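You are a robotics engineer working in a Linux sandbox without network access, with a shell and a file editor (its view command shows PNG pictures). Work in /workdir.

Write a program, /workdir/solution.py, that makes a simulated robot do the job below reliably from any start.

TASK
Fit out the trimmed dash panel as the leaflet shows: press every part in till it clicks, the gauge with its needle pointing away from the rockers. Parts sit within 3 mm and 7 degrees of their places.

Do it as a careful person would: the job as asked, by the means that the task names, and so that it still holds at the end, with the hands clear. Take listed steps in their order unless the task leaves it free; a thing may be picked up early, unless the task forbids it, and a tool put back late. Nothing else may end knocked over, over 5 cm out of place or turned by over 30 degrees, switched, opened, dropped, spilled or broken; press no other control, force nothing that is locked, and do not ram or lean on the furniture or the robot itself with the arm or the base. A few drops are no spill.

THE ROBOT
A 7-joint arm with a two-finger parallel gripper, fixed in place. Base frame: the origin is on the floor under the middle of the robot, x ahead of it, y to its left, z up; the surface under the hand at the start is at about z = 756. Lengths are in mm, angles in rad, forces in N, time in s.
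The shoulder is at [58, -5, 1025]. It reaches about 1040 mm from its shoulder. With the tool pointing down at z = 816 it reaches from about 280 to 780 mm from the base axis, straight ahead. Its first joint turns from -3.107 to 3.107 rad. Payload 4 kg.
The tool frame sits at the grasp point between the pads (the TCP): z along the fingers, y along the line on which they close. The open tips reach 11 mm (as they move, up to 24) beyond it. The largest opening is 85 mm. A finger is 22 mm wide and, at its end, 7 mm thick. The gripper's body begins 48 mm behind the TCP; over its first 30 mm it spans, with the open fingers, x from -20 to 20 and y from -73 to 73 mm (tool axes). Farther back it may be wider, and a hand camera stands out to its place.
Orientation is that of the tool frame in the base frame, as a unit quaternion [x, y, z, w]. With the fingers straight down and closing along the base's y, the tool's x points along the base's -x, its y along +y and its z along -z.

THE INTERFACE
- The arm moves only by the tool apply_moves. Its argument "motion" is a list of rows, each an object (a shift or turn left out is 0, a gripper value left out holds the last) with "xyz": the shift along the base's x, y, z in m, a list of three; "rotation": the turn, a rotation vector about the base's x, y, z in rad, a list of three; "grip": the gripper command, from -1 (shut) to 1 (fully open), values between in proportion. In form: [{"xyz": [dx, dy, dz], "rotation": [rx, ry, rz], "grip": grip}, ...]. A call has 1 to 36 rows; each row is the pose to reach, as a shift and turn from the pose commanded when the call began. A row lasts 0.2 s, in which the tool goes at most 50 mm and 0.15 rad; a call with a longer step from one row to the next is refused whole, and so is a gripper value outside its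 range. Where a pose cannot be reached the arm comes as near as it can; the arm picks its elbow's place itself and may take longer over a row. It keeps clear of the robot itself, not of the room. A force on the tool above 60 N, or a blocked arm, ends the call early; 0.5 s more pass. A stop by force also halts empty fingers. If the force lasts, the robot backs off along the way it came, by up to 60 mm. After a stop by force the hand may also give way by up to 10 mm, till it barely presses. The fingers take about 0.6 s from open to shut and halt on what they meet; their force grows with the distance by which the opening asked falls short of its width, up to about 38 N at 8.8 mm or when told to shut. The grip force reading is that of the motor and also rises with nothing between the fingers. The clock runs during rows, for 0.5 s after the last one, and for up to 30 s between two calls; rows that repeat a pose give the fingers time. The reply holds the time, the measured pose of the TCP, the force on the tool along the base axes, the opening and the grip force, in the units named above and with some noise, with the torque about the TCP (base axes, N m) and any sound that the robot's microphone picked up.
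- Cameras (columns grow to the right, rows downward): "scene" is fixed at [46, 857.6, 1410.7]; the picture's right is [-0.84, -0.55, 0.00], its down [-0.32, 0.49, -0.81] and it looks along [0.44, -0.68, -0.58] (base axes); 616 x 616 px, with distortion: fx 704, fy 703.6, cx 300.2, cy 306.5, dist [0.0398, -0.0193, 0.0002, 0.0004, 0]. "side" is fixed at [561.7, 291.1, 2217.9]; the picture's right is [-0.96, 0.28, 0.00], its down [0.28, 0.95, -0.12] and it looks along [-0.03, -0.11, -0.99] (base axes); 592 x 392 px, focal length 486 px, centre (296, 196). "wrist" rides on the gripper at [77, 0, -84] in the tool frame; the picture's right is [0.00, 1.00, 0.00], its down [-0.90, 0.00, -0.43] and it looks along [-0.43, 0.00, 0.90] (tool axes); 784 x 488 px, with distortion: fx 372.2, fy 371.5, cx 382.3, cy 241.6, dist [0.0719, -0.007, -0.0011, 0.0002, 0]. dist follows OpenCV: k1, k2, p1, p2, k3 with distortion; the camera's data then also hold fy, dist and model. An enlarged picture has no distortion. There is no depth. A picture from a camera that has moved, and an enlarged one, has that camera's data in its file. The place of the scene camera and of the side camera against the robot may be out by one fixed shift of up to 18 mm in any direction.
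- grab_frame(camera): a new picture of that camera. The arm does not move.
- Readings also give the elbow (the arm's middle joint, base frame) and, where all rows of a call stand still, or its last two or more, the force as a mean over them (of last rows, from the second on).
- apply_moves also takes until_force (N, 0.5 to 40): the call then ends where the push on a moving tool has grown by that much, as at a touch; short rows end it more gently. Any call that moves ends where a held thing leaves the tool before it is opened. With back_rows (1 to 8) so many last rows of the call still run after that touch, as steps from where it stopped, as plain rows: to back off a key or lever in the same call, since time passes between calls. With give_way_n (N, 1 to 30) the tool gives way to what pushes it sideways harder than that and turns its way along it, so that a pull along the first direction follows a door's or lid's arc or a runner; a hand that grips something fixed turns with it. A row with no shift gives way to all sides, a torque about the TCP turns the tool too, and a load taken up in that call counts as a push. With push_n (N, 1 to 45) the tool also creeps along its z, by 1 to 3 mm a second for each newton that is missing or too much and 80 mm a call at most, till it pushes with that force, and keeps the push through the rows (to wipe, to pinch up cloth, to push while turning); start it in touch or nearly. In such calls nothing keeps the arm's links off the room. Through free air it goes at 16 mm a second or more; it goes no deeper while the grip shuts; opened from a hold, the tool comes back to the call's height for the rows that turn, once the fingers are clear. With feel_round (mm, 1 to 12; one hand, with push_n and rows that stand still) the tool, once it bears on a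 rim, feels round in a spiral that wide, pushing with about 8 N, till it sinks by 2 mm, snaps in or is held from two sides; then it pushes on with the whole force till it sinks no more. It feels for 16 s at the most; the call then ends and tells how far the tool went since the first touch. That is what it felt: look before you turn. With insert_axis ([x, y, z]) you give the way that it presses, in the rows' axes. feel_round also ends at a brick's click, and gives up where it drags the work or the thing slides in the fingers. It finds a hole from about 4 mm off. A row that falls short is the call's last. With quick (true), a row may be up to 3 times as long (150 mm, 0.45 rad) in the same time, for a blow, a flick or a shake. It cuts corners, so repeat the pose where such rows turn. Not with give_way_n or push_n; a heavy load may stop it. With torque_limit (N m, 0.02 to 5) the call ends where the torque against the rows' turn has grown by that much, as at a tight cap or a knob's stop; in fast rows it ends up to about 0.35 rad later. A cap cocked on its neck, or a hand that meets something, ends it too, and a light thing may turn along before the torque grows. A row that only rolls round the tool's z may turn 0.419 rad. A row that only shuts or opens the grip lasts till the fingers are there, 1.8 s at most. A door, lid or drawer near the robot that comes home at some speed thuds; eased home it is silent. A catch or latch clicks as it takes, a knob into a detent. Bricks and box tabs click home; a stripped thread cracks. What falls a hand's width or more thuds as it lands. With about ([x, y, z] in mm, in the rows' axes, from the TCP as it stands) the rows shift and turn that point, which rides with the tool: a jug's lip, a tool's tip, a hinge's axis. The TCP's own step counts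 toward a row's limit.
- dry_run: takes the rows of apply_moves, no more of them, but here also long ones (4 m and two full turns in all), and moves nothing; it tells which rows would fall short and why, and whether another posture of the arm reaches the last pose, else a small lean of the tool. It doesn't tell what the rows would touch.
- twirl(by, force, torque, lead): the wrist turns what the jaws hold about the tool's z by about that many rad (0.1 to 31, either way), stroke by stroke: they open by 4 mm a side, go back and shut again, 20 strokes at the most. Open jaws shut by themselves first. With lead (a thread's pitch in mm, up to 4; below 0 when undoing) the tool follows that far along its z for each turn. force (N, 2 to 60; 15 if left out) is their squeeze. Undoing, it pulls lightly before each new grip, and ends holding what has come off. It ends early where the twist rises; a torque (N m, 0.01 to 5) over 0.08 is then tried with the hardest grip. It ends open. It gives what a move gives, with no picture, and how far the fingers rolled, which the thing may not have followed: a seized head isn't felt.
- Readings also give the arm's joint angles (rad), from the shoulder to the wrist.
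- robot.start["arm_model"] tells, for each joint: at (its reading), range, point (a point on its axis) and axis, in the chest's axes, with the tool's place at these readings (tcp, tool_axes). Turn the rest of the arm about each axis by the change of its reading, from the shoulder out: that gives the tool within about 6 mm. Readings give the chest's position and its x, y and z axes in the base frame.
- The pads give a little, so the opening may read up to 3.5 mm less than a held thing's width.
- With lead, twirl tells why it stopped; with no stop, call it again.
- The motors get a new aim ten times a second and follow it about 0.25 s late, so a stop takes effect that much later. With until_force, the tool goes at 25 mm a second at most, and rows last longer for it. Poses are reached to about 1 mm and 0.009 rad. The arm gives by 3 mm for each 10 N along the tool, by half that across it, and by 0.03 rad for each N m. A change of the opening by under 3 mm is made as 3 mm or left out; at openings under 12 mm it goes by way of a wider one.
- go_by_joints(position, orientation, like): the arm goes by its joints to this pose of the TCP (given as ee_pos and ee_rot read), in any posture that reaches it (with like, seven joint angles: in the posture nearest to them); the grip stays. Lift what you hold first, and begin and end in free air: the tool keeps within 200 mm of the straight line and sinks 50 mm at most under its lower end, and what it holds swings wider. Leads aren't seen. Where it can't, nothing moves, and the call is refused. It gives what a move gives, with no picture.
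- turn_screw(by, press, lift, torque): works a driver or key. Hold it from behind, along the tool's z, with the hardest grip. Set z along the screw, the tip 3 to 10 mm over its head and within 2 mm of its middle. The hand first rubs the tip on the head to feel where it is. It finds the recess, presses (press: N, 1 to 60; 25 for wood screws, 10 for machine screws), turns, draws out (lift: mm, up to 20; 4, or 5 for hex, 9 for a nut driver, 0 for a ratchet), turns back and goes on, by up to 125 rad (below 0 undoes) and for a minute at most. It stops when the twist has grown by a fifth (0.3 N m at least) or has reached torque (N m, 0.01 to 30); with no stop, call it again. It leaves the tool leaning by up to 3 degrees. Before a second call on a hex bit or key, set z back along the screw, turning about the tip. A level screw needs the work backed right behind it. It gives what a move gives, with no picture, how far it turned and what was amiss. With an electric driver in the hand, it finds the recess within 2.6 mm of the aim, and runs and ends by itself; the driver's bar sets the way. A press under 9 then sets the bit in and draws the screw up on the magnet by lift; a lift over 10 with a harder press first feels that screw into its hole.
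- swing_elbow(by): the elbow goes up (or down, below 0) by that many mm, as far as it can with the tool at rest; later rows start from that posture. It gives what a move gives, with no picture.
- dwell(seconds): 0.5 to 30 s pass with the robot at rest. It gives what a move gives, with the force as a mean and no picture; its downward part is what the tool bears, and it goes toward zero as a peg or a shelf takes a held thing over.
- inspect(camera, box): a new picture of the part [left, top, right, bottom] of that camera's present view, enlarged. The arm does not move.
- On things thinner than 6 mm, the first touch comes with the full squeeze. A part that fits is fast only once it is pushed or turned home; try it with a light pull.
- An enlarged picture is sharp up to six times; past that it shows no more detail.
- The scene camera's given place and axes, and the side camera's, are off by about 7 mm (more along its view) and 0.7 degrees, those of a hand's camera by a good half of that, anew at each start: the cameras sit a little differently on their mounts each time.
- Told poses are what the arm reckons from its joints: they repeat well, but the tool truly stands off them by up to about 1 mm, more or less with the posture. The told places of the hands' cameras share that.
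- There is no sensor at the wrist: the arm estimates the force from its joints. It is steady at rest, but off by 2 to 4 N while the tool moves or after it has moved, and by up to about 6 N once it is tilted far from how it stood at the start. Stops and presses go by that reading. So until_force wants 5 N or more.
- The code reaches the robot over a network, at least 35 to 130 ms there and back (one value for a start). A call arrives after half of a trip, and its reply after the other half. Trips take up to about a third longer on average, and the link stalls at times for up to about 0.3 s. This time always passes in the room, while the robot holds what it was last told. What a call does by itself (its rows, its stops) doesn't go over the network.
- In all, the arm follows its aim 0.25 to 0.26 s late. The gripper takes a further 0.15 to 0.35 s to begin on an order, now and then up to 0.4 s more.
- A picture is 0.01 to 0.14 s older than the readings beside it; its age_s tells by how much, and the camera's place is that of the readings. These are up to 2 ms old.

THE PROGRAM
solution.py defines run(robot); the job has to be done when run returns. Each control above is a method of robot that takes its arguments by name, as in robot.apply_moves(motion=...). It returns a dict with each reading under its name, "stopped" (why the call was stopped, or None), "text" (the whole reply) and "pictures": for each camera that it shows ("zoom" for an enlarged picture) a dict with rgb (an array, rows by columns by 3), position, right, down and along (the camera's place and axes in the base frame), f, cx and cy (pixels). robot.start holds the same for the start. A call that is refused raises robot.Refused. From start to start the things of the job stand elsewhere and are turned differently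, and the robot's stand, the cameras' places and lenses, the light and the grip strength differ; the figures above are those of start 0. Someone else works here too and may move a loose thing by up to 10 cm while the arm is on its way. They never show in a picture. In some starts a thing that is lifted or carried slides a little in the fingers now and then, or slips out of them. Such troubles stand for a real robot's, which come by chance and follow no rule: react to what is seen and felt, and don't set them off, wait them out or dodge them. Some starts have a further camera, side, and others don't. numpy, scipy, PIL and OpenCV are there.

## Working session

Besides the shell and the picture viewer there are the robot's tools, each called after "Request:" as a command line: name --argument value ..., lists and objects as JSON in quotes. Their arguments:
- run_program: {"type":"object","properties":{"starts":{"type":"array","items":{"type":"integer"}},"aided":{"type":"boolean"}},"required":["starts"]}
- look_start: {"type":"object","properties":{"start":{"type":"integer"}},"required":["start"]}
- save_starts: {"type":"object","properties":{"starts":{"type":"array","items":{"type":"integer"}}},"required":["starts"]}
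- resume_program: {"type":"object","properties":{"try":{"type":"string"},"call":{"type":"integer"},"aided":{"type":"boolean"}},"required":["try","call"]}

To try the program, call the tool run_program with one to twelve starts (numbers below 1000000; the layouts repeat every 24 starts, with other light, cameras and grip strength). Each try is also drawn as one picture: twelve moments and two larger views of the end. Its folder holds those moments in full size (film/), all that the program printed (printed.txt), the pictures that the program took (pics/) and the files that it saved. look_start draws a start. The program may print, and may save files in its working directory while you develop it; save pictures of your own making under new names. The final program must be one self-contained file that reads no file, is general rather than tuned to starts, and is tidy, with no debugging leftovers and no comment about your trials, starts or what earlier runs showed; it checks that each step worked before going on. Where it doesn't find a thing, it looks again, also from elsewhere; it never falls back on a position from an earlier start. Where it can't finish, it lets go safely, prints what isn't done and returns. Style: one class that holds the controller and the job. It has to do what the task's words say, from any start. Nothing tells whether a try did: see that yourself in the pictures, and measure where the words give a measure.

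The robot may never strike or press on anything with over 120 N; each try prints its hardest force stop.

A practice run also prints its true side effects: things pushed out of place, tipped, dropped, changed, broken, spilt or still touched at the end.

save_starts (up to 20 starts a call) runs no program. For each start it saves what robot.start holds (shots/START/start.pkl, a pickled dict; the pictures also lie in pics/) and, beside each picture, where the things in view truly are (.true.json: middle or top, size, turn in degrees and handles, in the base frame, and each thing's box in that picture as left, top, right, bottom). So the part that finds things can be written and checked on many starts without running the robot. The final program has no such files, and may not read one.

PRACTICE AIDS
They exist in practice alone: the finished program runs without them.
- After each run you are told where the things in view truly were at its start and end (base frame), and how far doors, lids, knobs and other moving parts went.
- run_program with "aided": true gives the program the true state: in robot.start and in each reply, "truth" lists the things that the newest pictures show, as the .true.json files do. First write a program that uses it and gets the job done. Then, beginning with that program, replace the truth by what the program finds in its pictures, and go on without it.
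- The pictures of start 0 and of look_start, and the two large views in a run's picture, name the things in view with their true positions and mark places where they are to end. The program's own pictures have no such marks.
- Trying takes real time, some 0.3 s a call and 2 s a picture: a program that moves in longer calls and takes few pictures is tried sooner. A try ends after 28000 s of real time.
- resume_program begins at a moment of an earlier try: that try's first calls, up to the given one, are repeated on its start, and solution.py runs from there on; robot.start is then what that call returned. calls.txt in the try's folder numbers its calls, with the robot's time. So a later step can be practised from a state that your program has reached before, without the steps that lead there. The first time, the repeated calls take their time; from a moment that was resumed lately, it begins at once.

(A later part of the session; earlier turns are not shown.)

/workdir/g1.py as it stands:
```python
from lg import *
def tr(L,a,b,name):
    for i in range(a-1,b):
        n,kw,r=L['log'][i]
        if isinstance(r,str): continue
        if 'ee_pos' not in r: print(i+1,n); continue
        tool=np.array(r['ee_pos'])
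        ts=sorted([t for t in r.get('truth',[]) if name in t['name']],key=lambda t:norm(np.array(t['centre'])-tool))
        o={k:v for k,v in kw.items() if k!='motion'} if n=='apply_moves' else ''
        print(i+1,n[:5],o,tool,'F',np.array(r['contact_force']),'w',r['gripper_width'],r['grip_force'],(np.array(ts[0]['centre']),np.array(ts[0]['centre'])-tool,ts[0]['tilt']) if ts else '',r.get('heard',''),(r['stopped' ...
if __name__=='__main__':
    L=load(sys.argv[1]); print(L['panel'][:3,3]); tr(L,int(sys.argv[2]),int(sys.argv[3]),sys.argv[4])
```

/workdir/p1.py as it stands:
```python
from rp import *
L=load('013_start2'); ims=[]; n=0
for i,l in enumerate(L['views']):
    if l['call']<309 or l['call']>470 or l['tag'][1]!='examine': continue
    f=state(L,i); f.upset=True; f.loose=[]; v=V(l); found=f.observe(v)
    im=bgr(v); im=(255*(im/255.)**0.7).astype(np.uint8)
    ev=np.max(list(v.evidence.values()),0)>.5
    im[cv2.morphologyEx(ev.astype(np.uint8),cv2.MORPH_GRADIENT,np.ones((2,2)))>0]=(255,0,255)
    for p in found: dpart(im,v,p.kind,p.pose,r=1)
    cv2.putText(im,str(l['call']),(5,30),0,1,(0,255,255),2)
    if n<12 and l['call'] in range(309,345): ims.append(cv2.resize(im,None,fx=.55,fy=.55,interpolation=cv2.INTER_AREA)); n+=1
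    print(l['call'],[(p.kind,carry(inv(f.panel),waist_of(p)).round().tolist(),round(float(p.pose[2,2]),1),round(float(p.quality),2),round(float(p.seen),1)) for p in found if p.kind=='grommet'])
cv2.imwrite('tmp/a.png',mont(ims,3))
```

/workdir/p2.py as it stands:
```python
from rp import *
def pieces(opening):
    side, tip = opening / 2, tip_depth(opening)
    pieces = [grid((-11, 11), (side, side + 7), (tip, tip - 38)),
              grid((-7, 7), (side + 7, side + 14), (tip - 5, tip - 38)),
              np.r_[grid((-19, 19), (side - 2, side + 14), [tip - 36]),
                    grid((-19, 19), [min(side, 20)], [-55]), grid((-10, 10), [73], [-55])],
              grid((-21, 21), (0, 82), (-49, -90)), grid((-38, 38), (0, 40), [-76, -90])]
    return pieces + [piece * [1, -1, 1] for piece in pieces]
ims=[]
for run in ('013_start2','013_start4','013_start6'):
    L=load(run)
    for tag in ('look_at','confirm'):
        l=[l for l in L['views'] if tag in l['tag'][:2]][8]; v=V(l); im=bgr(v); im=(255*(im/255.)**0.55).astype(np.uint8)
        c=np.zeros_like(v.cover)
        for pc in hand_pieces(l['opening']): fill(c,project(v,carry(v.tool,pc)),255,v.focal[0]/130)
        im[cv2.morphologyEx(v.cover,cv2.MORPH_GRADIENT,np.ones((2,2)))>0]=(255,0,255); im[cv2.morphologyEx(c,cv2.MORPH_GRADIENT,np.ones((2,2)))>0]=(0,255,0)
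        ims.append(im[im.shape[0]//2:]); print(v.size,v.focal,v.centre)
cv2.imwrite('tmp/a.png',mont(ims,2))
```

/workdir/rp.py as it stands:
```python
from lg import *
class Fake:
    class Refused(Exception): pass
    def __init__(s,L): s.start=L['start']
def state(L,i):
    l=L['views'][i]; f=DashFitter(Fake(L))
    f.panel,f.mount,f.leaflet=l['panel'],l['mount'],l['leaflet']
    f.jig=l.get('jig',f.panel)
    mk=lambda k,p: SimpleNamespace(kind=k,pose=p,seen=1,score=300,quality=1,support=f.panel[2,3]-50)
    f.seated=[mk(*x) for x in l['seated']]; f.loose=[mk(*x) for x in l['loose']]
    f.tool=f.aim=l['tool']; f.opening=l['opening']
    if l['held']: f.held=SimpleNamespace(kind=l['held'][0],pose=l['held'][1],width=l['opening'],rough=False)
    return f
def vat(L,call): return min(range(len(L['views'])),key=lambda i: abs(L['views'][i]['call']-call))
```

```bash
cd /workdir && ls && wc -l src/*.py && cat build.py && cat p6.py
```

```text
a1.py
a2.py
a3.py
an1.py
ba0.py
build.py
c1.py
c2.py
c3.py
c4.py
col.py
core.py
dv.py
e1.py
ed.py
ev.py
g1.py
h1.py
h2.py
h3.py
h4.py
lg.py
lib0.py
meas.py
mont.py
p1.py
p2.py
p3.py
p4.py
p5.py
p6.py
p7.py
p8.py
pics
refine.py
rp.py
runs
sh.py
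shots
solution.py
src
start0
t1.py
t2.py
t3.py
t4.py
t5.py
t6.py
tmp
vis0.py
   23 src/dev.py
  360 src/p1.py
  265 src/p2.py
  269 src/p3.py
  235 src/p5.py
  488 src/p6.py
    7 src/x1.py
   47 src/x2.py
   15 src/x3.py
 1709 total
import sys,glob
parts=sorted(glob.glob('/workdir/src/p[0-9].py'))
src=''.join(open(p).read() for p in parts)
open('/workdir/core.py','w').write(src)
extra=''.join('\n\n'+open(f'/workdir/src/{n}.py').read() for n in sys.argv[1:])
open('/workdir/solution.py','w').write(src+extra)
from rp import *
from g1 import *
for run,c in (('016_start9',90),('016_start9',92),('016_start9',94),('016_start10',218),('016_start10',220),('013_start2',355),('013_start2',323),('013_start2',311),('014_start10',116),('014_start9',316),('014_start9',90),('014_start9',103)):
    L=load(run); i=vat(L,c); l=L['views'][i]; f=state(L,i); f.loose=[p for p in f.loose if p.kind!=f.needed()[0]]; step=STEPS[len(f.seated)]; f.astray=[step[0]]; v=V(l); t=time.time()
    p=min(f.observe(v),key=lambda q:norm(project(v,waist_of(q))-(382,190))); t1=time.time(); m=measure_part(v,p.blob,sorted(set(f.needed())),step[0],True); t2=time.time()
    f.loose=[o for o in f.loose if not overlap(o,m)]+[m]; cen=carry(m.pose,UP*SHAPES[m.kind].height/2)
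    T=min(l['truth'],key=lambda t:norm(t['centre']-cen))
    print(run,c,m.kind,round(m.share,2),'seen %.2f'%m.seen,m.perched,'err',cen-T['centre'],'tilt %.0f'%np.degrees(np.arccos(m.pose[2,2])),T['tilt'],round(t1-t,1),round(t2-t1,1),bool(f.plan_grasp(m,step)),bool(f.plan_pinch(m)))
```

```bash
cd /workdir && cat src/p1.py
```

```text
"""Fit out the dash panel: find each part, carry it to its hole and press it in till it clicks.

Lengths are in mm, angles in rad, forces in N. A pose is a 4 x 4 matrix. The panel's frame lies in
the middle of its face, x along the rows of holes and y from the rockers toward the vents. A part's
frame lies in the foot of its stem, z toward its head, y along a rocker or the gauge's needle.
"""
import re
from types import SimpleNamespace

import cv2
import numpy as np
from numpy.linalg import inv, norm
from scipy.ndimage import maximum_filter1d
from scipy.optimize import least_squares
from scipy.spatial.transform import Rotation

# ---------------------------------------------------------------- the kit

COLOURS = {'red': -57, 'yellow': -19, 'green': 19, 'blue': 57}

# The leaflet's steps in their order: the part and its place on the panel.
STEPS = [('vent', -98, 40), ('vent', 98, 40), ('gauge', 0, 45),
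         *[(f'{colour} lens', x, -8) for colour, x in COLOURS.items()],
         *[(f'{colour} rocker', x, -58) for colour, x in COLOURS.items()],
         ('horn', -108, -18), ('port', 108, -18), ('grommet', -105, -63), ('grommet', 105, -63),
         *[('clip', x, y) for y in (78, -78) for x in (-143, 143)]]

# Each part's section from foot to top: radius (or half sizes), height, and the paint up to there.
SECTIONS = {
    'vent': [(23, 0, 'black'), (24, 1, 'black'), (24, 18, 'black'), (29, 18, 'black'),
             (29, 26, 'black'), (27.1, 28, 'black'), (21.5, 28, 'black'), (20.1, 27.2, 'black'),
             (18.5, 27.2, 'grey'), (15.1, 27.2, 'black'), (13.5, 27.2, 'grey'), (10.1, 27.2, 'black'),
             (8.5, 27.2, 'grey'), (3.3, 27.2, 'black'), (0, 27.2, 'grey')],
    'gauge': [(20, 0, 'black'), (21, 1, 'black'), (21, 23, 'black'), (26.1, 23, 'chrome'),
              (26.1, 29.2, 'chrome'), (24.7, 30.8, 'chrome'), (22.3, 31.2, 'chrome'), (2.6, 31.2, 'white'),
              (0, 31.2, 'black')],
    'horn': [(10, 0, 'black'), (11, 1, 'black'), (11, 17, 'black'), (15, 17, 'chrome'),
             (15, 23, 'chrome'), (14, 24, 'chrome'), (10.5, 24, 'chrome'), (10.5, 27.7, 'orange'),
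             (9, 29, 'orange'), (0, 29, 'orange')],
    'port': [(11.5, 0, 'chrome'), (12.5, 1, 'chrome'), (12.5, 18, 'chrome'), (16, 18, 'white'),
             (16, 26, 'white'), (15, 26.6, 'white'), (10.4, 27, 'white'), (0, 27, 'chrome')],
    'grommet': [(9, 0, 'black'), (10, 1, 'black'), (10, 10, 'black'), (14, 10, 'black'),
                (14, 16, 'black'), (12, 18, 'black'), (5, 18, 'black'), (0, 18, 'chrome')],
    'clip': [(2.5, 0, 'white'), (3.5, 1, 'white'), (3.5, 14, 'white'), (8, 14, 'white'),
             (8, 20.3, 'white'), (6.5, 22, 'white'), (0, 22, 'white')],
    **{f'{colour} lens': [(5, 0, 'black'), (6, 1, 'black'), (6, 14, 'black'), (9, 14, 'chrome'),
                          (9, 20.7, 'chrome'), (8.3, 21.5, 'chrome'), (7.4, 21.5, 'chrome'),
                          (7.1, 24.3, colour), (4.5, 26.1, colour), (0, 26.8, colour)]
       for colour in COLOURS},
    **{f'{colour} rocker': [((8, 14.5), 0, 'black'), ((9, 15.5), 1, 'black'), ((9, 15.5), 18, 'black'),
                            ((11, 18), 18, 'black'), ((11, 18), 23.5, 'black'), ((10.7, 17.5), 24, 'black'),
                            ((8, 14), 24, 'black'), ((8, 14), 29.4, colour), ((7, 14), 30, colour),
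                            (0, 30, colour)]
       for colour in COLOURS}}
STEM, HEAD = 3, 5       # the rings of a shape at which the stem and the head's wall end
ROCKER_SAG = 2.0        # of the middle of its cap
HOLE_PLAY = 0.3
SHEET = 2.7

# How each paint looks against the table (see tones_of): its range of brightness, the ends of its
# line of tints, and how far a tint strays from the line.
PAINTS = {'table': [(-1.0, 0.3, (0.03, -0.03), (-0.06, 0.06), 0.045), (0.1, 0.4, (0, 0), (-0.1, 0.11), 0.04)],
          'jig': [(-4, 0.5, (0.05, 0), (0.18, -0.1), 0.07)],
          'black': [(-4, -0.1, (-0.15, 0.15), (-0.21, 0.22), 0.05), (-4, -0.75, (-0.2, 0.2), (0.1, -0.1), 0.3)],
          'grey': [(-0.25, 0.62, (-0.14, 0.13), (-0.21, 0.23), 0.045)],
          'white': [(0.45, 3, (-0.13, 0.11), (-0.21, 0.21), 0.05), (0, 0.5, (-0.1, 0.08), (-0.17, 0.16), 0.04)],
          'red': [(-4, 3, (0.25, 0.18), (1.3, 0.03), 0.1)],
          'orange': [(-4, 3, (0.3, -0.33), (0.52, -0.85), 0.1), (0.5, 3, (-0.03, 0.02), (0.2, -0.25), 0.05)],
          'yellow': [(-4, 3, (-0.1, -0.35), (0.05, -1.6), 0.1)],
          'green': [(-4, 3, (-0.47, 0), (-1.2, -0.43), 0.11)],
          'blue': [(-4, 3, (-0.4, 0.45), (-0.9, 1.1), 0.11)],
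          'chrome': []}
PANEL_TONE = (0.52, -0.19, 0.2)

# The bench about the middle of the jig: middle, half sizes, top and the paints that the thing shows.
TABLE_DEPTH = 50
TABLE = (0, 135, 645, 346, -TABLE_DEPTH)
STRIPS = [(311, -115, 90.5, 18, -34, ('table', 'black', 'grey', 'white')),
          (-311, -115, 90.5, 15.5, -34, ('table', 'black', 'grey', 'white'))]
JIG_PAINTS = ('table', 'jig', 'orange', 'yellow', 'black', 'grey', 'white')
FIXTURES = [*STRIPS, (0, 0, 178, 113, -38, JIG_PAINTS), (0, 0, 96, 110, -24, JIG_PAINTS),
            (0, 0, 175, 50, -24, JIG_PAINTS), (0, 0, 160, 95, 0, JIG_PAINTS)]
LEAFLET_WIDTH, LEAFLET_DEPTH, LEAFLET_HEIGHT = 421, 150, 258
USUAL_PANEL_HEIGHT = 790
SURVEY = [(330, -70), (330, 170), (0, 10), (-330, 170), (-330, -70)]
FAR_SURVEY = [(-480, 20), (-400, 320), (0, 160), (400, 320), (480, 20), (0, -150)]

# ---------------------------------------------------------------- the robot

UPPER_ARM, FOREARM, WRIST_TO_TCP = 420.8, 314.3, 309.5
CAMERA_PLACE = np.array([76.9, 0, -84.7])
CAMERA_PITCH = 0.445
FULL_OPENING = 85.0
PUSH_STIFFNESS = 1.6    # N for each mm by which the tool is sent past a stop
UP = np.array([0.0, 0.0, 1.0])


# ---------------------------------------------------------------- poses

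def pose(axes=np.eye(3), position=(0, 0, 0)):
    """The pose, or the array of poses, with these axes at this position."""
    axes, position = np.asarray(axes), np.asarray(position)
    result = np.zeros(np.broadcast_shapes(axes.shape[:-2], position.shape[:-1]) + (4, 4))
    result[..., :3, :3], result[..., :3, 3], result[..., 3, 3] = axes, position, 1
    return result


def turn(vector):
    return Rotation.from_rotvec(vector).as_matrix()


def turn_between(first, second):
    """The rotation vector, in base axes, that takes the first pose's axes to the second's."""
    return Rotation.from_matrix(second[..., :3, :3] @ first[:3, :3].T).as_rotvec()


def level(position, yaw=0.0):
    return pose(turn(np.multiply.outer(yaw, UP)), position)


def shifted(frame, shift):
    return pose(frame[..., :3, :3], frame[..., :3, 3] + shift)


def carry(frame, points):
    """Points given in a frame, seen from outside it."""
    return np.asarray(points) @ np.swapaxes(frame[..., :3, :3], -1, -2) + (
        frame[..., None, :3, 3] if frame.ndim > 2 else frame[:3, 3])


def wrap(angle, period=2 * np.pi):
    return (angle + period / 2) % period - period / 2


def yaw_of(frame):
    return np.arctan2(frame[..., 1, 0], frame[..., 0, 0])


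def unit(vectors):
    return vectors / np.maximum(norm(vectors, axis=-1, keepdims=True), 1e-9)


def grid(*ranges):
    """All combinations of the values given, one to a row."""
    return np.stack(np.meshgrid(*ranges, indexing='ij'), -1).reshape(-1, len(ranges)).astype(float)


# ---------------------------------------------------------------- arm and hand

def tool_axes(heading, lean):
    """Tool axes with the camera's side toward heading; lean swings the fingers toward that side."""
    heading, lean = np.broadcast_arrays(heading, lean)
    ahead = np.stack([np.cos(heading), np.sin(heading), 0 * heading], -1)
    cos, sin = np.cos(lean)[..., None], np.sin(lean)[..., None]
    return np.stack([cos * ahead + sin * UP, np.cross(ahead, UP), sin * ahead - cos * UP], -1)


def tool_angles(tool):
    """Heading and lean of a tool pose."""
    lean = np.arctan2(tool[..., 2, 0], -tool[..., 2, 2])
    ahead = np.cos(lean)[..., None] * tool[..., :3, 0] + np.sin(lean)[..., None] * tool[..., :3, 2]
    return np.arctan2(ahead[..., 1], ahead[..., 0]), lean


def arm_joints(tools, shoulder, slack=0.0):
    """Elbow-up joint angles for an array of tool poses, and whether each is comfortably in reach."""
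    wrist = tools[:, :3, 3] - WRIST_TO_TCP * tools[:, :3, 2] - shoulder
    bend = (norm(wrist, axis=1) ** 2 - UPPER_ARM ** 2 - FOREARM ** 2) / (2 * UPPER_ARM * FOREARM)
    elbow = np.arccos(np.clip(bend, -1, 1))
    base = np.arctan2(wrist[:, 1], wrist[:, 0])
    lift = (np.arctan2(norm(wrist[:, :2], axis=1), wrist[:, 2])
            - np.arctan2(FOREARM * np.sin(elbow), UPPER_ARM + FOREARM * np.cos(elbow)))
    forearm = Rotation.from_euler('ZY', np.c_[base, lift + elbow]).as_matrix()
    hand = np.swapaxes(forearm, 1, 2) @ tools[:, :3, :3] * [-1, -1, 1]
    twist = -np.arctan2(hand[:, 1, 2], hand[:, 0, 2])
    pitch = np.arccos(np.clip(hand[:, 2, 2], -1, 1))
    roll = -np.arctan2(hand[:, 2, 1], -hand[:, 2, 0])
    joints = np.c_[base, lift, 0 * base, elbow, twist, pitch, roll]
    lowest = np.array([-2.8, -2.0, -1, 0.35, -1.9, 0.27, -2.8]) - slack
    highest = np.array([2.8, 2.0, 1, 2.38, 1.9, 1.9, 2.8]) + slack
    return joints, ((joints > lowest) & (joints < highest)).all(1)


def tip_depth(opening):
    """How far the fingertips reach beyond the TCP: they swing on an arc."""
    return np.sqrt(57.49 ** 2 - (opening / 2 - 5.65) ** 2) - 33


def hand_pieces(opening):
    """Corners of the convex pieces of the fingers and the palm, in the tool's frame."""
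    side, tip = opening / 2, tip_depth(opening)
    pieces = [grid((-11, 11), (side, side + 7), (tip, tip - 38)),
              grid((-7, 7), (side + 7, side + 14), (tip - 5, tip - 38)),
              np.r_[grid((-19, 19), (side - 2, side + 14), [tip - 36]),
                    grid((-19, 19), [min(side, 20)], [-55]),
                    grid((-12, 12), [side + 42], (tip - 48, -65))],
              grid((-38, 38), (0, 60), (-70, -90))]
    return pieces + [piece * [1, -1, 1] for piece in pieces]


def pad_points(opening):
    """Points on the ends of both pads, in the tool's frame."""
    side, depths = opening / 2, tip_depth(opening) - np.array([0, 8, 18])
    return grid(np.linspace(-11, 11, 5), (-side - 7, -side, side, side + 7), depths)


def hand_points(opening):
    """Points on the outside of the hand, in the tool's frame."""
    side, tip = opening / 2, tip_depth(opening)
    outer_link = np.linspace((side + 33, tip - 42), (64 + 0.25 * side, -60 - 0.55 * side), 5)
    half = np.vstack([
        grid((-7, 0, 7), [side + 14], tip - np.array([5, 14, 24])),
        grid((-19, 0, 19), side + np.array([0, 11, 22]), [tip - 36]),
        *(grid((-11, 11), [y], [z]) for y, z in outer_link),
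        grid((-20, 0, 20), np.linspace(0, side + 28, 5), [-48]),
        grid((64, 77, 90, 103), (0, 14), (-78, -110)),
        grid((45, 65, 85), (26, 39, 52), (-125, -160)),
        grid((-59, -47, -35), (0, 17), (-80, -125))])
    angle, depth = grid(np.arange(8) * np.pi / 4, (-85, -125, -170, -220, -280, -350)).T
    wrist = np.c_[46 * np.cos(angle), 46 * np.sin(angle), depth]
    return np.r_[pad_points(opening), half, half * [1, -1, 1], wrist]


# ---------------------------------------------------------------- obstacles

def block(frame, x, y, half_x, half_y, top, rounding=0.0, slope=0.0):
    """An obstacle solid from the floor up to its top, given in a level frame; it may rise along y."""
    return [*carry(frame, (x, y, top)), yaw_of(frame), half_x, half_y, rounding, slope]


def block_distances(points, blocks):
    """How far each point lies beside each block, and how far above it."""
    x, y, top, yaw, half_x, half_y, rounding, slope = np.asarray(blocks, np.float32).T
    points = np.asarray(points, np.float32)[..., None]
    dx, dy = points[..., 0, :] - x, points[..., 1, :] - y
    along, across = dx * np.cos(yaw) + dy * np.sin(yaw), dy * np.cos(yaw) - dx * np.sin(yaw)
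    dx, dy = abs(along) - half_x, abs(across) - half_y
    beside = np.hypot(np.maximum(dx, 0), np.maximum(dy, 0)) + np.minimum(np.maximum(dx, dy), 0)
    return beside - rounding, (points[..., 2, :] - top - slope * across) / np.hypot(1, slope)


def ray_hits(eye, rays, obstacle, floor, margin):
    """Whether rays from an eye meet a block, a margin larger, above the floor."""
    x, y, top, yaw, half_x, half_y, _, slope = obstacle
    frame = level((x, y, top), yaw)
    normals = np.array([(1, 0, 0), (-1, 0, 0), (0, 1, 0), (0, -1, 0), (0, -slope, 1), (0, 0, -1)])
    limits = np.array([half_x, half_x, half_y, half_y, 0, top - floor - margin]) + margin
    enter, leave = np.zeros(rays.shape[:-1], np.float32), np.full(rays.shape[:-1], 1e9, np.float32)
    for normal, room in zip(normals @ frame[:3, :3].T, limits - normals @ carry(inv(frame), eye)):
        rate = rays @ normal.astype(np.float32) + 1e-9
        enter = np.where(rate < 0, np.maximum(enter, room / rate), enter)
        leave = np.where(rate > 0, np.minimum(leave, room / rate), leave)
    return enter < leave


def bench_blocks(jig):
    """The table first, then the things fixed on it."""
    return [block(jig, 0, 0, 2000, 2000, -TABLE_DEPTH)] + [block(jig, *row[:5]) for row in FIXTURES]


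def leaflet_blocks(foot, half_width):
    """The leaflet on its stand, from a frame in the middle of its bottom edge."""
    half_depth, slope = LEAFLET_DEPTH / 2, LEAFLET_HEIGHT / LEAFLET_DEPTH
    return [block(foot, 0, half_depth, half_width, half_depth, LEAFLET_HEIGHT / 2, slope=slope),
            block(foot, 0, 3 * half_depth, half_width, half_depth, LEAFLET_HEIGHT / 2, slope=-slope)]


def clearance(tools, points, blocks):
    """The least distance from the points, carried by each tool pose, to any block."""
    return np.maximum(*block_distances(carry(tools, points), blocks)).min(axis=(-1, -2))


# ---------------------------------------------------------------- shapes

def outline(halves, square):
    """Corners of a level section with these half sizes."""
    if square:
        return np.array([(1, 0), (1, 1), (0, 1), (-1, 1), (-1, 0), (-1, -1), (0, -1), (1, -1)]) * halves
    angles = np.arange(40) * np.pi / 20
    return np.c_[np.cos(angles), np.sin(angles)] * halves


def sample_lines(starts, ends, spacing):
    """Points along straight lines: their line's number, the points, the length each stands for."""
    lengths = norm(ends - starts, axis=1)
    counts = np.ceil(lengths / spacing).astype(int)
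    line = np.repeat(np.arange(len(counts)), counts)
    share = np.concatenate([(np.arange(count) + 0.5) / count for count in counts if count])
    return line, starts[line] + share[:, None] * (ends - starts)[line], lengths[line] / counts[line]


def make_shape(kind):
    """A part's mesh of rings, and points along all its edges with the faces on either side."""
    section, square = [(0, 0, None)] + SECTIONS[kind], 'rocker' in kind
    halves = np.array([np.broadcast_to(row[0], 2) for row in section], float)
    heights = np.array([row[1] for row in section], float)
    paints = np.array([row[2] for row in section[1:]])
    rings = np.array([np.insert(outline(half, square), 2, z, axis=1) for half, z in zip(halves, heights)])
    if square:
        rings[-3:, :, 2] -= ROCKER_SAG * (rings[-3:, :, 1] == 0)
    following = np.roll(rings, -1, axis=1)
    normals = unit(np.cross(following[1:] - rings[:-1], rings[1:] - following[:-1]))
    faces = np.arange(normals[..., 0].size).reshape(normals.shape[:2])
    starts = np.r_[rings[1:-1], rings[:-1]].reshape(-1, 3)
    ends = np.r_[following[1:-1], rings[1:]].reshape(-1, 3)
    sides = np.c_[np.r_[faces[:-1], faces].ravel(), np.r_[faces[1:], np.roll(faces, 1, 1)].ravel()]
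    line, points, lengths = sample_lines(starts, ends, 2.5)
    sides = sides[line]
    return SimpleNamespace(
        kind=kind, square=square, halves=halves, heights=heights, paints=paints, rings=rings,
        corners=rings.reshape(-1, 3), stem_length=heights[STEM], height=heights.max(),
        waist=np.array([0, 0, (heights[STEM] + heights[HEAD]) / 2]),
        points=points, tangents=unit(ends - starts)[line], lengths=lengths,
        normals=normals.reshape(-1, 3)[sides], sides=paints[sides // faces.shape[1]])


SHAPES = {kind: make_shape(kind) for kind in SECTIONS}


def inside(shape, points):
    """Whether points, given in a part's frame, lie within the part."""
    x, y, z = np.moveaxis(points, -1, 0)
    heights = np.minimum(shape.heights, shape.heights[-1] - ROCKER_SAG * shape.square)
    half_x, half_y = (np.interp(z, heights, half, left=0, right=0) - 0.1 for half in shape.halves.T)
    return (abs(x) < half_x) & (abs(y) < half_y) if shape.square else np.hypot(x, y) < half_x


def waist_of(part):
    """The middle of a part's head."""
    return carry(part.pose, SHAPES[part.kind].waist)


def squeezed(held):
    """A held part's pose in the tool's frame once the pads have squared it and brought it to the middle."""
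    closing = held.pose[1, :3] * [1, 1, 0]
    if SHAPES[held.kind].square:
        closing = closing * (abs(closing) == abs(closing).max())
    axes = turn(np.cross(held.pose[:3, :3] @ unit(closing), (0, 1, 0)) * (not held.rough)) @ held.pose[:3, :3]
    return pose(axes, waist_of(held) * [1, 0, 1] - axes @ SHAPES[held.kind].waist)


def overlap(first, second):
    """Whether two parts would stand in each other's place."""
    widths = SHAPES[first.kind].halves[HEAD, 0] + SHAPES[second.kind].halves[HEAD, 0]
    return norm((waist_of(first) - waist_of(second))[:2]) < 0.75 * widths


def part_block(part):
    """The obstacle that a part makes."""
    shape = SHAPES[part.kind]
    corners = carry(part.pose, shape.corners)
    if abs(part.pose[2, 2]) > 0.95 and not shape.square:
        middle = waist_of(part)
        return block(level(middle), 0, 0, 0, 0, corners[:, 2].max() - middle[2], shape.halves[HEAD, 0])
    axis = part.pose[:3, 0 if abs(part.pose[2, 2]) > 0.95 else 2]
    frame = level(part.pose[:3, 3], np.arctan2(axis[1], axis[0]))
    corners = carry(inv(frame), corners)
    low, high = corners.min(0), corners.max(0)
    return block(frame, *(low + high)[:2] / 2, *(high - low)[:2] / 2, high[2])
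```

```bash
cd /workdir && cat src/p2.py
```

```text
# ---------------------------------------------------------------- pictures

def make_view(picture, camera=None):
    """A picture with its camera's model; the pose is the one told unless another is given."""
    if camera is None:
        axes = np.column_stack([picture['right'], picture['down'], picture['along']])
        camera = pose(Rotation.from_matrix(axes).as_matrix(), picture['position'])
    return SimpleNamespace(
        camera=camera, rgb=picture['rgb'].astype(np.float32),
        size=np.array(picture['rgb'].shape[1::-1]), cover=np.zeros(picture['rgb'].shape[:2], np.uint8),
        focal=np.array([picture['f'], picture.get('fy', picture['f'])]),
        centre=np.array([picture['cx'], picture['cy']]), lens=picture.get('dist', np.zeros(5)))


def distort(view, flat):
    k1, k2, p1, p2, k3 = view.lens
    x, y = flat[..., 0], flat[..., 1]
    square = np.minimum(x * x + y * y, 3.0)
    gain = 1 + square * (k1 + square * (k2 + square * k3))
    return np.stack([x * gain + 2 * p1 * x * y + p2 * (square + 2 * x * x),
                     y * gain + p1 * (square + 2 * y * y) + 2 * p2 * x * y], -1)


def project(view, points):
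    """The pixels at which points are seen."""
    local = carry(inv(view.camera), points)
    flat = local[..., :2] / np.maximum(local[..., 2:], 1.0)
    return distort(view, flat) * view.focal + view.centre


def rays_of(view, pixels):
    flat = wanted = (np.asarray(pixels) - view.centre) / view.focal
    for _ in range(6):
        flat = flat + 0.9 * (wanted - distort(view, flat))
    return np.insert(flat, 2, 1, axis=-1) @ view.camera[:3, :3].T


def at_height(view, rays, height):
    """The points at which rays from the camera come down to this height."""
    return view.camera[:3, 3] + rays * (height - view.camera[2, 3]) / np.minimum(rays[..., 2:], -0.05)


def scale_at(view, point):
    """Pixels to a mm at a point."""
    return view.focal[0] / max(carry(inv(view.camera), point)[2], 1.0)


def sample(image, pixels, outside=0.0):
    """An image's values at a two-dimensional array of pixels."""
    return cv2.remap(image, pixels.astype(np.float32), None, cv2.INTER_LINEAR,
                     borderMode=cv2.BORDER_CONSTANT, borderValue=[outside] * 4)


def in_sight(view, points):
    """Whether points lie within the picture and are not covered."""
    ahead = carry(inv(view.camera), points)[:, 2] > 5
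    return ahead & (sample(view.cover, project(view, points)[None], outside=255)[0] == 0)


def between_pads(view, points):
    """Whether points on a held part lie clear of the pads, which it sinks into a little."""
    return abs(carry(inv(view.tool), points)[:, 1]) < view.opening / 2 - 1


def fill(image, pixels, value, margin=0):
    """Paint the convex hull of some pixels, widened by a margin."""
    hull = cv2.convexHull(np.round(np.clip(pixels.reshape(-1, 2), -4e3, 4e3) * 8).astype(np.int32))
    cv2.fillConvexPoly(image, hull, value, shift=3)
    if margin:
        cv2.polylines(image, [hull], True, value, 2 * int(np.ceil(margin)), shift=3)


def fill_solid(image, view, corners, value, margin):
    """Paint where a convex solid, a margin larger, lies in a view, unless it is behind the camera."""
    corners = corners.reshape(-1, 3)
    if carry(inv(view.camera), corners)[:, 2].min() > 5:
        fill(image, project(view, corners), value, margin * scale_at(view, corners.mean(0)))


def cover_part(view, shape, frame):
    """Mark what a part hides."""
    for rings in np.split(carry(frame, shape.rings), [STEM + 1]):
        fill_solid(view.cover, view, rings, 255, 1)


def plan_points(frame, half_x, half_y, step):
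    """A raster of points in a frame's level plane, with rows along its x."""
    y, x = np.mgrid[-(half_y // step):half_y // step + 1, -(half_x // step):half_x // step + 1] * step
    return carry(frame, np.dstack([x, y, 0 * x]))


def best_match(image, points, templates):
    """Score, point and key of the best match of any of the templates in a plan view."""
    matches = []
    for key, template in templates:
        scores = cv2.filter2D(image, -1, template.astype(np.float32), borderType=cv2.BORDER_REPLICATE)
        matches.append((scores.max(), points.reshape(-1, 3)[scores.argmax()], key))
    return max(matches, key=lambda match: match[0])


# ---------------------------------------------------------------- fitting edges

def part_edges(shape, eye):
    """The edges of a part that show from an eye in its frame: points, tangents and weights."""
    sight = eye - shape.points
    facing = np.einsum('nsk,nk->ns', shape.normals, sight) > 0
    crease = np.einsum('nk,nk->n', shape.normals[:, 0], shape.normals[:, 1]) < 0.9
    border = shape.sides[:, 0] != shape.sides[:, 1]
    rim = facing[:, 0] != facing[:, 1]
    shown = np.flatnonzero(rim | facing.all(1) & (crease | border))
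    rays = shape.points[shown, None] + unit(sight[shown, None]) * np.arange(1, 40, 1.5)[:, None]
    shown = shown[~inside(shape, rays).any(1)]
    weights = shape.lengths * np.where(rim | border, 1.0, 0.5)
    return shape.points[shown], shape.tangents[shown], weights[shown]


def hole_corners(step):
    kind, *place = step
    corners = outline(SHAPES[kind].halves[STEM] + HOLE_PLAY, SHAPES[kind].square) + place
    return np.insert(corners, 2, 0, axis=1)


def hole_edges(steps, eye):
    """The edges of the holes for these steps that show from an eye in the panel's frame."""
    edges = []
    for corners in map(hole_corners, steps):
        ends = np.roll(corners, -1, axis=0)
        line, points, lengths = sample_lines(corners, ends, 3.0)
        tangents = unit(ends - corners)[line]
        far = np.sum(np.cross(UP, tangents) * (eye - points), axis=1) > 0
        edges += [(points, tangents, lengths * np.where(far, 0.3, 1)),
                  (points[far] - SHEET * UP, tangents[far], lengths[far])]
    return [np.concatenate(column) for column in zip(*edges)]


def edge_profiles(view, pixels, normals, reach, step):
    """How marked an edge is at each offset along the normals; only the ridges are kept."""
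    offsets = np.arange(-int(reach / step) - 2, int(reach / step) + 3) * step
    lines = pixels[:, None] + offsets[:, None] * normals[:, None]
    aside = normals[:, None, ::-1] * [-1, 1] * max(1.0, 1.5 * step)
    rgb = sum(sample(view.rgb, lines + k * aside, np.nan) for k in (-1, 0, 1)) / 3
    change = np.nan_to_num(norm(rgb[:, 4:] + rgb[:, 3:-1] - rgb[:, 1:-3] - rgb[:, :-4], axis=2))
    faint = 0.2 * np.nan_to_num(rgb[:, 2:-2].mean(2)) + 3
    ridges = (change == maximum_filter1d(change, 5, axis=1)) * change ** 2 / (change ** 2 + faint ** 2)
    return offsets[2:-2], ridges


def search_edges(offsets, ridges, weights, slopes, settled, tolerance):
    """The change within the freedoms that lays the most edges on ridges: a narrowing random search."""
    random = np.random.default_rng(0)
    rows = np.arange(len(ridges))
    tries = random.normal(0, 1.2, (3000, slopes.shape[1])) - settled
    tries[0] = 0
    for width, spread in ((2.5, 0.25), (1.5, 0.08), (1.0, 0)):
        bell = np.exp(-0.5 * ((offsets[:, None] - offsets) / (width * tolerance)) ** 2)
        near = np.minimum(ridges @ bell, maximum_filter1d(ridges, 1 + 2 * int(
            width * tolerance / (offsets[1] - offsets[0]) * 1.5), axis=1))
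        index = np.round((tries @ slopes.T - offsets[0]) / (offsets[1] - offsets[0])).astype(int)
        scores = near[rows, index.clip(0, len(offsets) - 1)] @ weights
        best = tries[np.argsort(0.006 * ((tries + settled) ** 2).sum(1) - scores)[:80]]
        tries = np.r_[best, np.repeat(best, 20, 0) + random.normal(0, spread, (1600, best.shape[1]))]
    return best[0]


def fit_edges(view, frame, edges, freedoms, pivot=(0, 0, 0), shows=in_sight):
    """Move a model till its edges lie on the picture's; returns its pose and the share that does.

    edges(eye) gives the model's edges. Each freedom is a shift and a turn about the pivot, in base
    axes and as large as is likely.
    """
    start, freedoms = frame, np.array(freedoms, float)
    middle = carry(frame, pivot)
    settled, share = np.zeros(len(freedoms)), 0.0
    for stage in range(4):
        points, tangents, weights = edges(carry(inv(frame), view.camera[:3, 3]))
        points, tangents = carry(frame, points), tangents @ frame[:3, :3].T
        seen = shows(view, points)
        points, tangents, weights = points[seen], tangents[seen], weights[seen]
        if len(points) < 12:
            return start, 0.0
        pixels, weights = project(view, points), weights / weights.sum()
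        normals = unit(project(view, points + 0.1 * tangents) - pixels)[:, ::-1] * [-1, 1]
        moves = freedoms[:, None, :3] + np.cross(freedoms[:, None, 3:], points - carry(frame, pivot))
        slopes = 100 * ((project(view, points + moves / 100) - pixels) * normals).sum(2).T
        tolerance = max(0.8, 0.22 * scale_at(view, points.mean(0)))
        reach = 5 * tolerance + (3, 1, 0, 0)[stage] * norm(slopes, axis=1).max()
        offsets, ridges = edge_profiles(view, pixels, normals, reach, 0.55 * tolerance)
        change = np.zeros(len(freedoms))
        if stage < 2:
            change = search_edges(offsets, ridges, weights, slopes, settled, tolerance)
        for _ in range(8):
            pull = ridges * np.exp(-0.5 * ((offsets - (slopes @ change)[:, None]) / tolerance) ** 2)
            found = pull @ offsets / (pull.sum(1) + 1e-9)
            trust = 25 * weights * np.minimum(pull.sum(1), 1) / tolerance ** 2
            change = np.linalg.solve(slopes.T * trust @ slopes + np.eye(len(change)),
                                     slopes.T @ (trust * found) - settled)
        settled, share = settled + change, weights @ np.minimum(pull.sum(1), 1)
        move = settled @ freedoms
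        frame = pose(turn(move[3:]), middle + move[:3]) @ shifted(start, -middle)
    return frame, share


def fit_part(view, shape, frame, freedoms, shows=in_sight):
    return fit_edges(view, frame, lambda eye: part_edges(shape, eye), freedoms, shape.waist, shows)


def fit_holes(view, panel, steps, freedoms):
    return fit_edges(view, panel, lambda eye: hole_edges(steps, eye), freedoms)


def shift_along(axis, size):
    return np.r_[np.multiply(axis, size), 0, 0, 0]


def turn_about(axis, size):
    return np.r_[0, 0, 0, np.multiply(axis, size)]


# ---------------------------------------------------------------- finding the panel

def panel_template(yaw, step):
    """A plan view of the panel: a pale face with dark holes and a dark surround."""
    points = plan_points(level((0, 0, 0), -yaw), 200, 200, step)
    x, y = abs(points[..., 0]), abs(points[..., 1])
    face, holes = (x < 160) & (y < 95), np.zeros(x.shape, bool)
    for kind, *place in STEPS:
        holes |= inside(SHAPES[kind], points - (*place, -5))
    surround = (x < 172) & (y < 107) & ~face
    return sum(weight * region / region.sum()
               for weight, region in ((1, face & ~holes), (-0.7, holes), (-0.3, surround)))


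def match_panel(view, middle, reach, yaws, step):
    """Score and pose of the best match of the panel within reach of a point."""
    points = plan_points(level(middle), reach + 200, reach + 200, step)
    pixels = project(view, points)
    image, seen = np.log(sample(view.rgb[..., 2], pixels) + 12), sample(view.cover, pixels, 255) == 0
    if not seen.any():
        return 0.0, level(middle)
    image[~seen] = image[seen].mean()
    score, point, yaw = best_match(image, points, ((yaw, panel_template(yaw, step)) for yaw in yaws))
    return score, level(point, yaw)


def solve_mount(sightings, panel, mount, height=None):
    """The panel's pose and the camera's pose on the hand that agree with all sightings of the panel."""
    holes = np.array([(x, y, 0) for _, x, y in STEPS])

    def poses(values):
        return (level(panel[:3, 3] + values[:3], yaw_of(panel) + values[3] / 100),
                mount @ pose(turn(values[7:] / 300), values[4:7]))

    def errors(values):
        true_panel, true_mount = poses(values)
        terms = [values[4:] / 5, [] if height is None else [10 * (true_panel[2, 3] - height)]]
        for view, seen_panel in sightings:
            seen = holes[in_sight(view, carry(seen_panel, holes))]
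            measured = carry(inv(view.camera) @ seen_panel, seen)
            expected = carry(inv(view.tool @ true_mount) @ true_panel, seen)
            terms.append((expected * measured[:, 2:] / expected[:, 2:] - measured).ravel())
        return np.concatenate(terms)

    return poses(least_squares(errors, np.zeros(10)).x)
```

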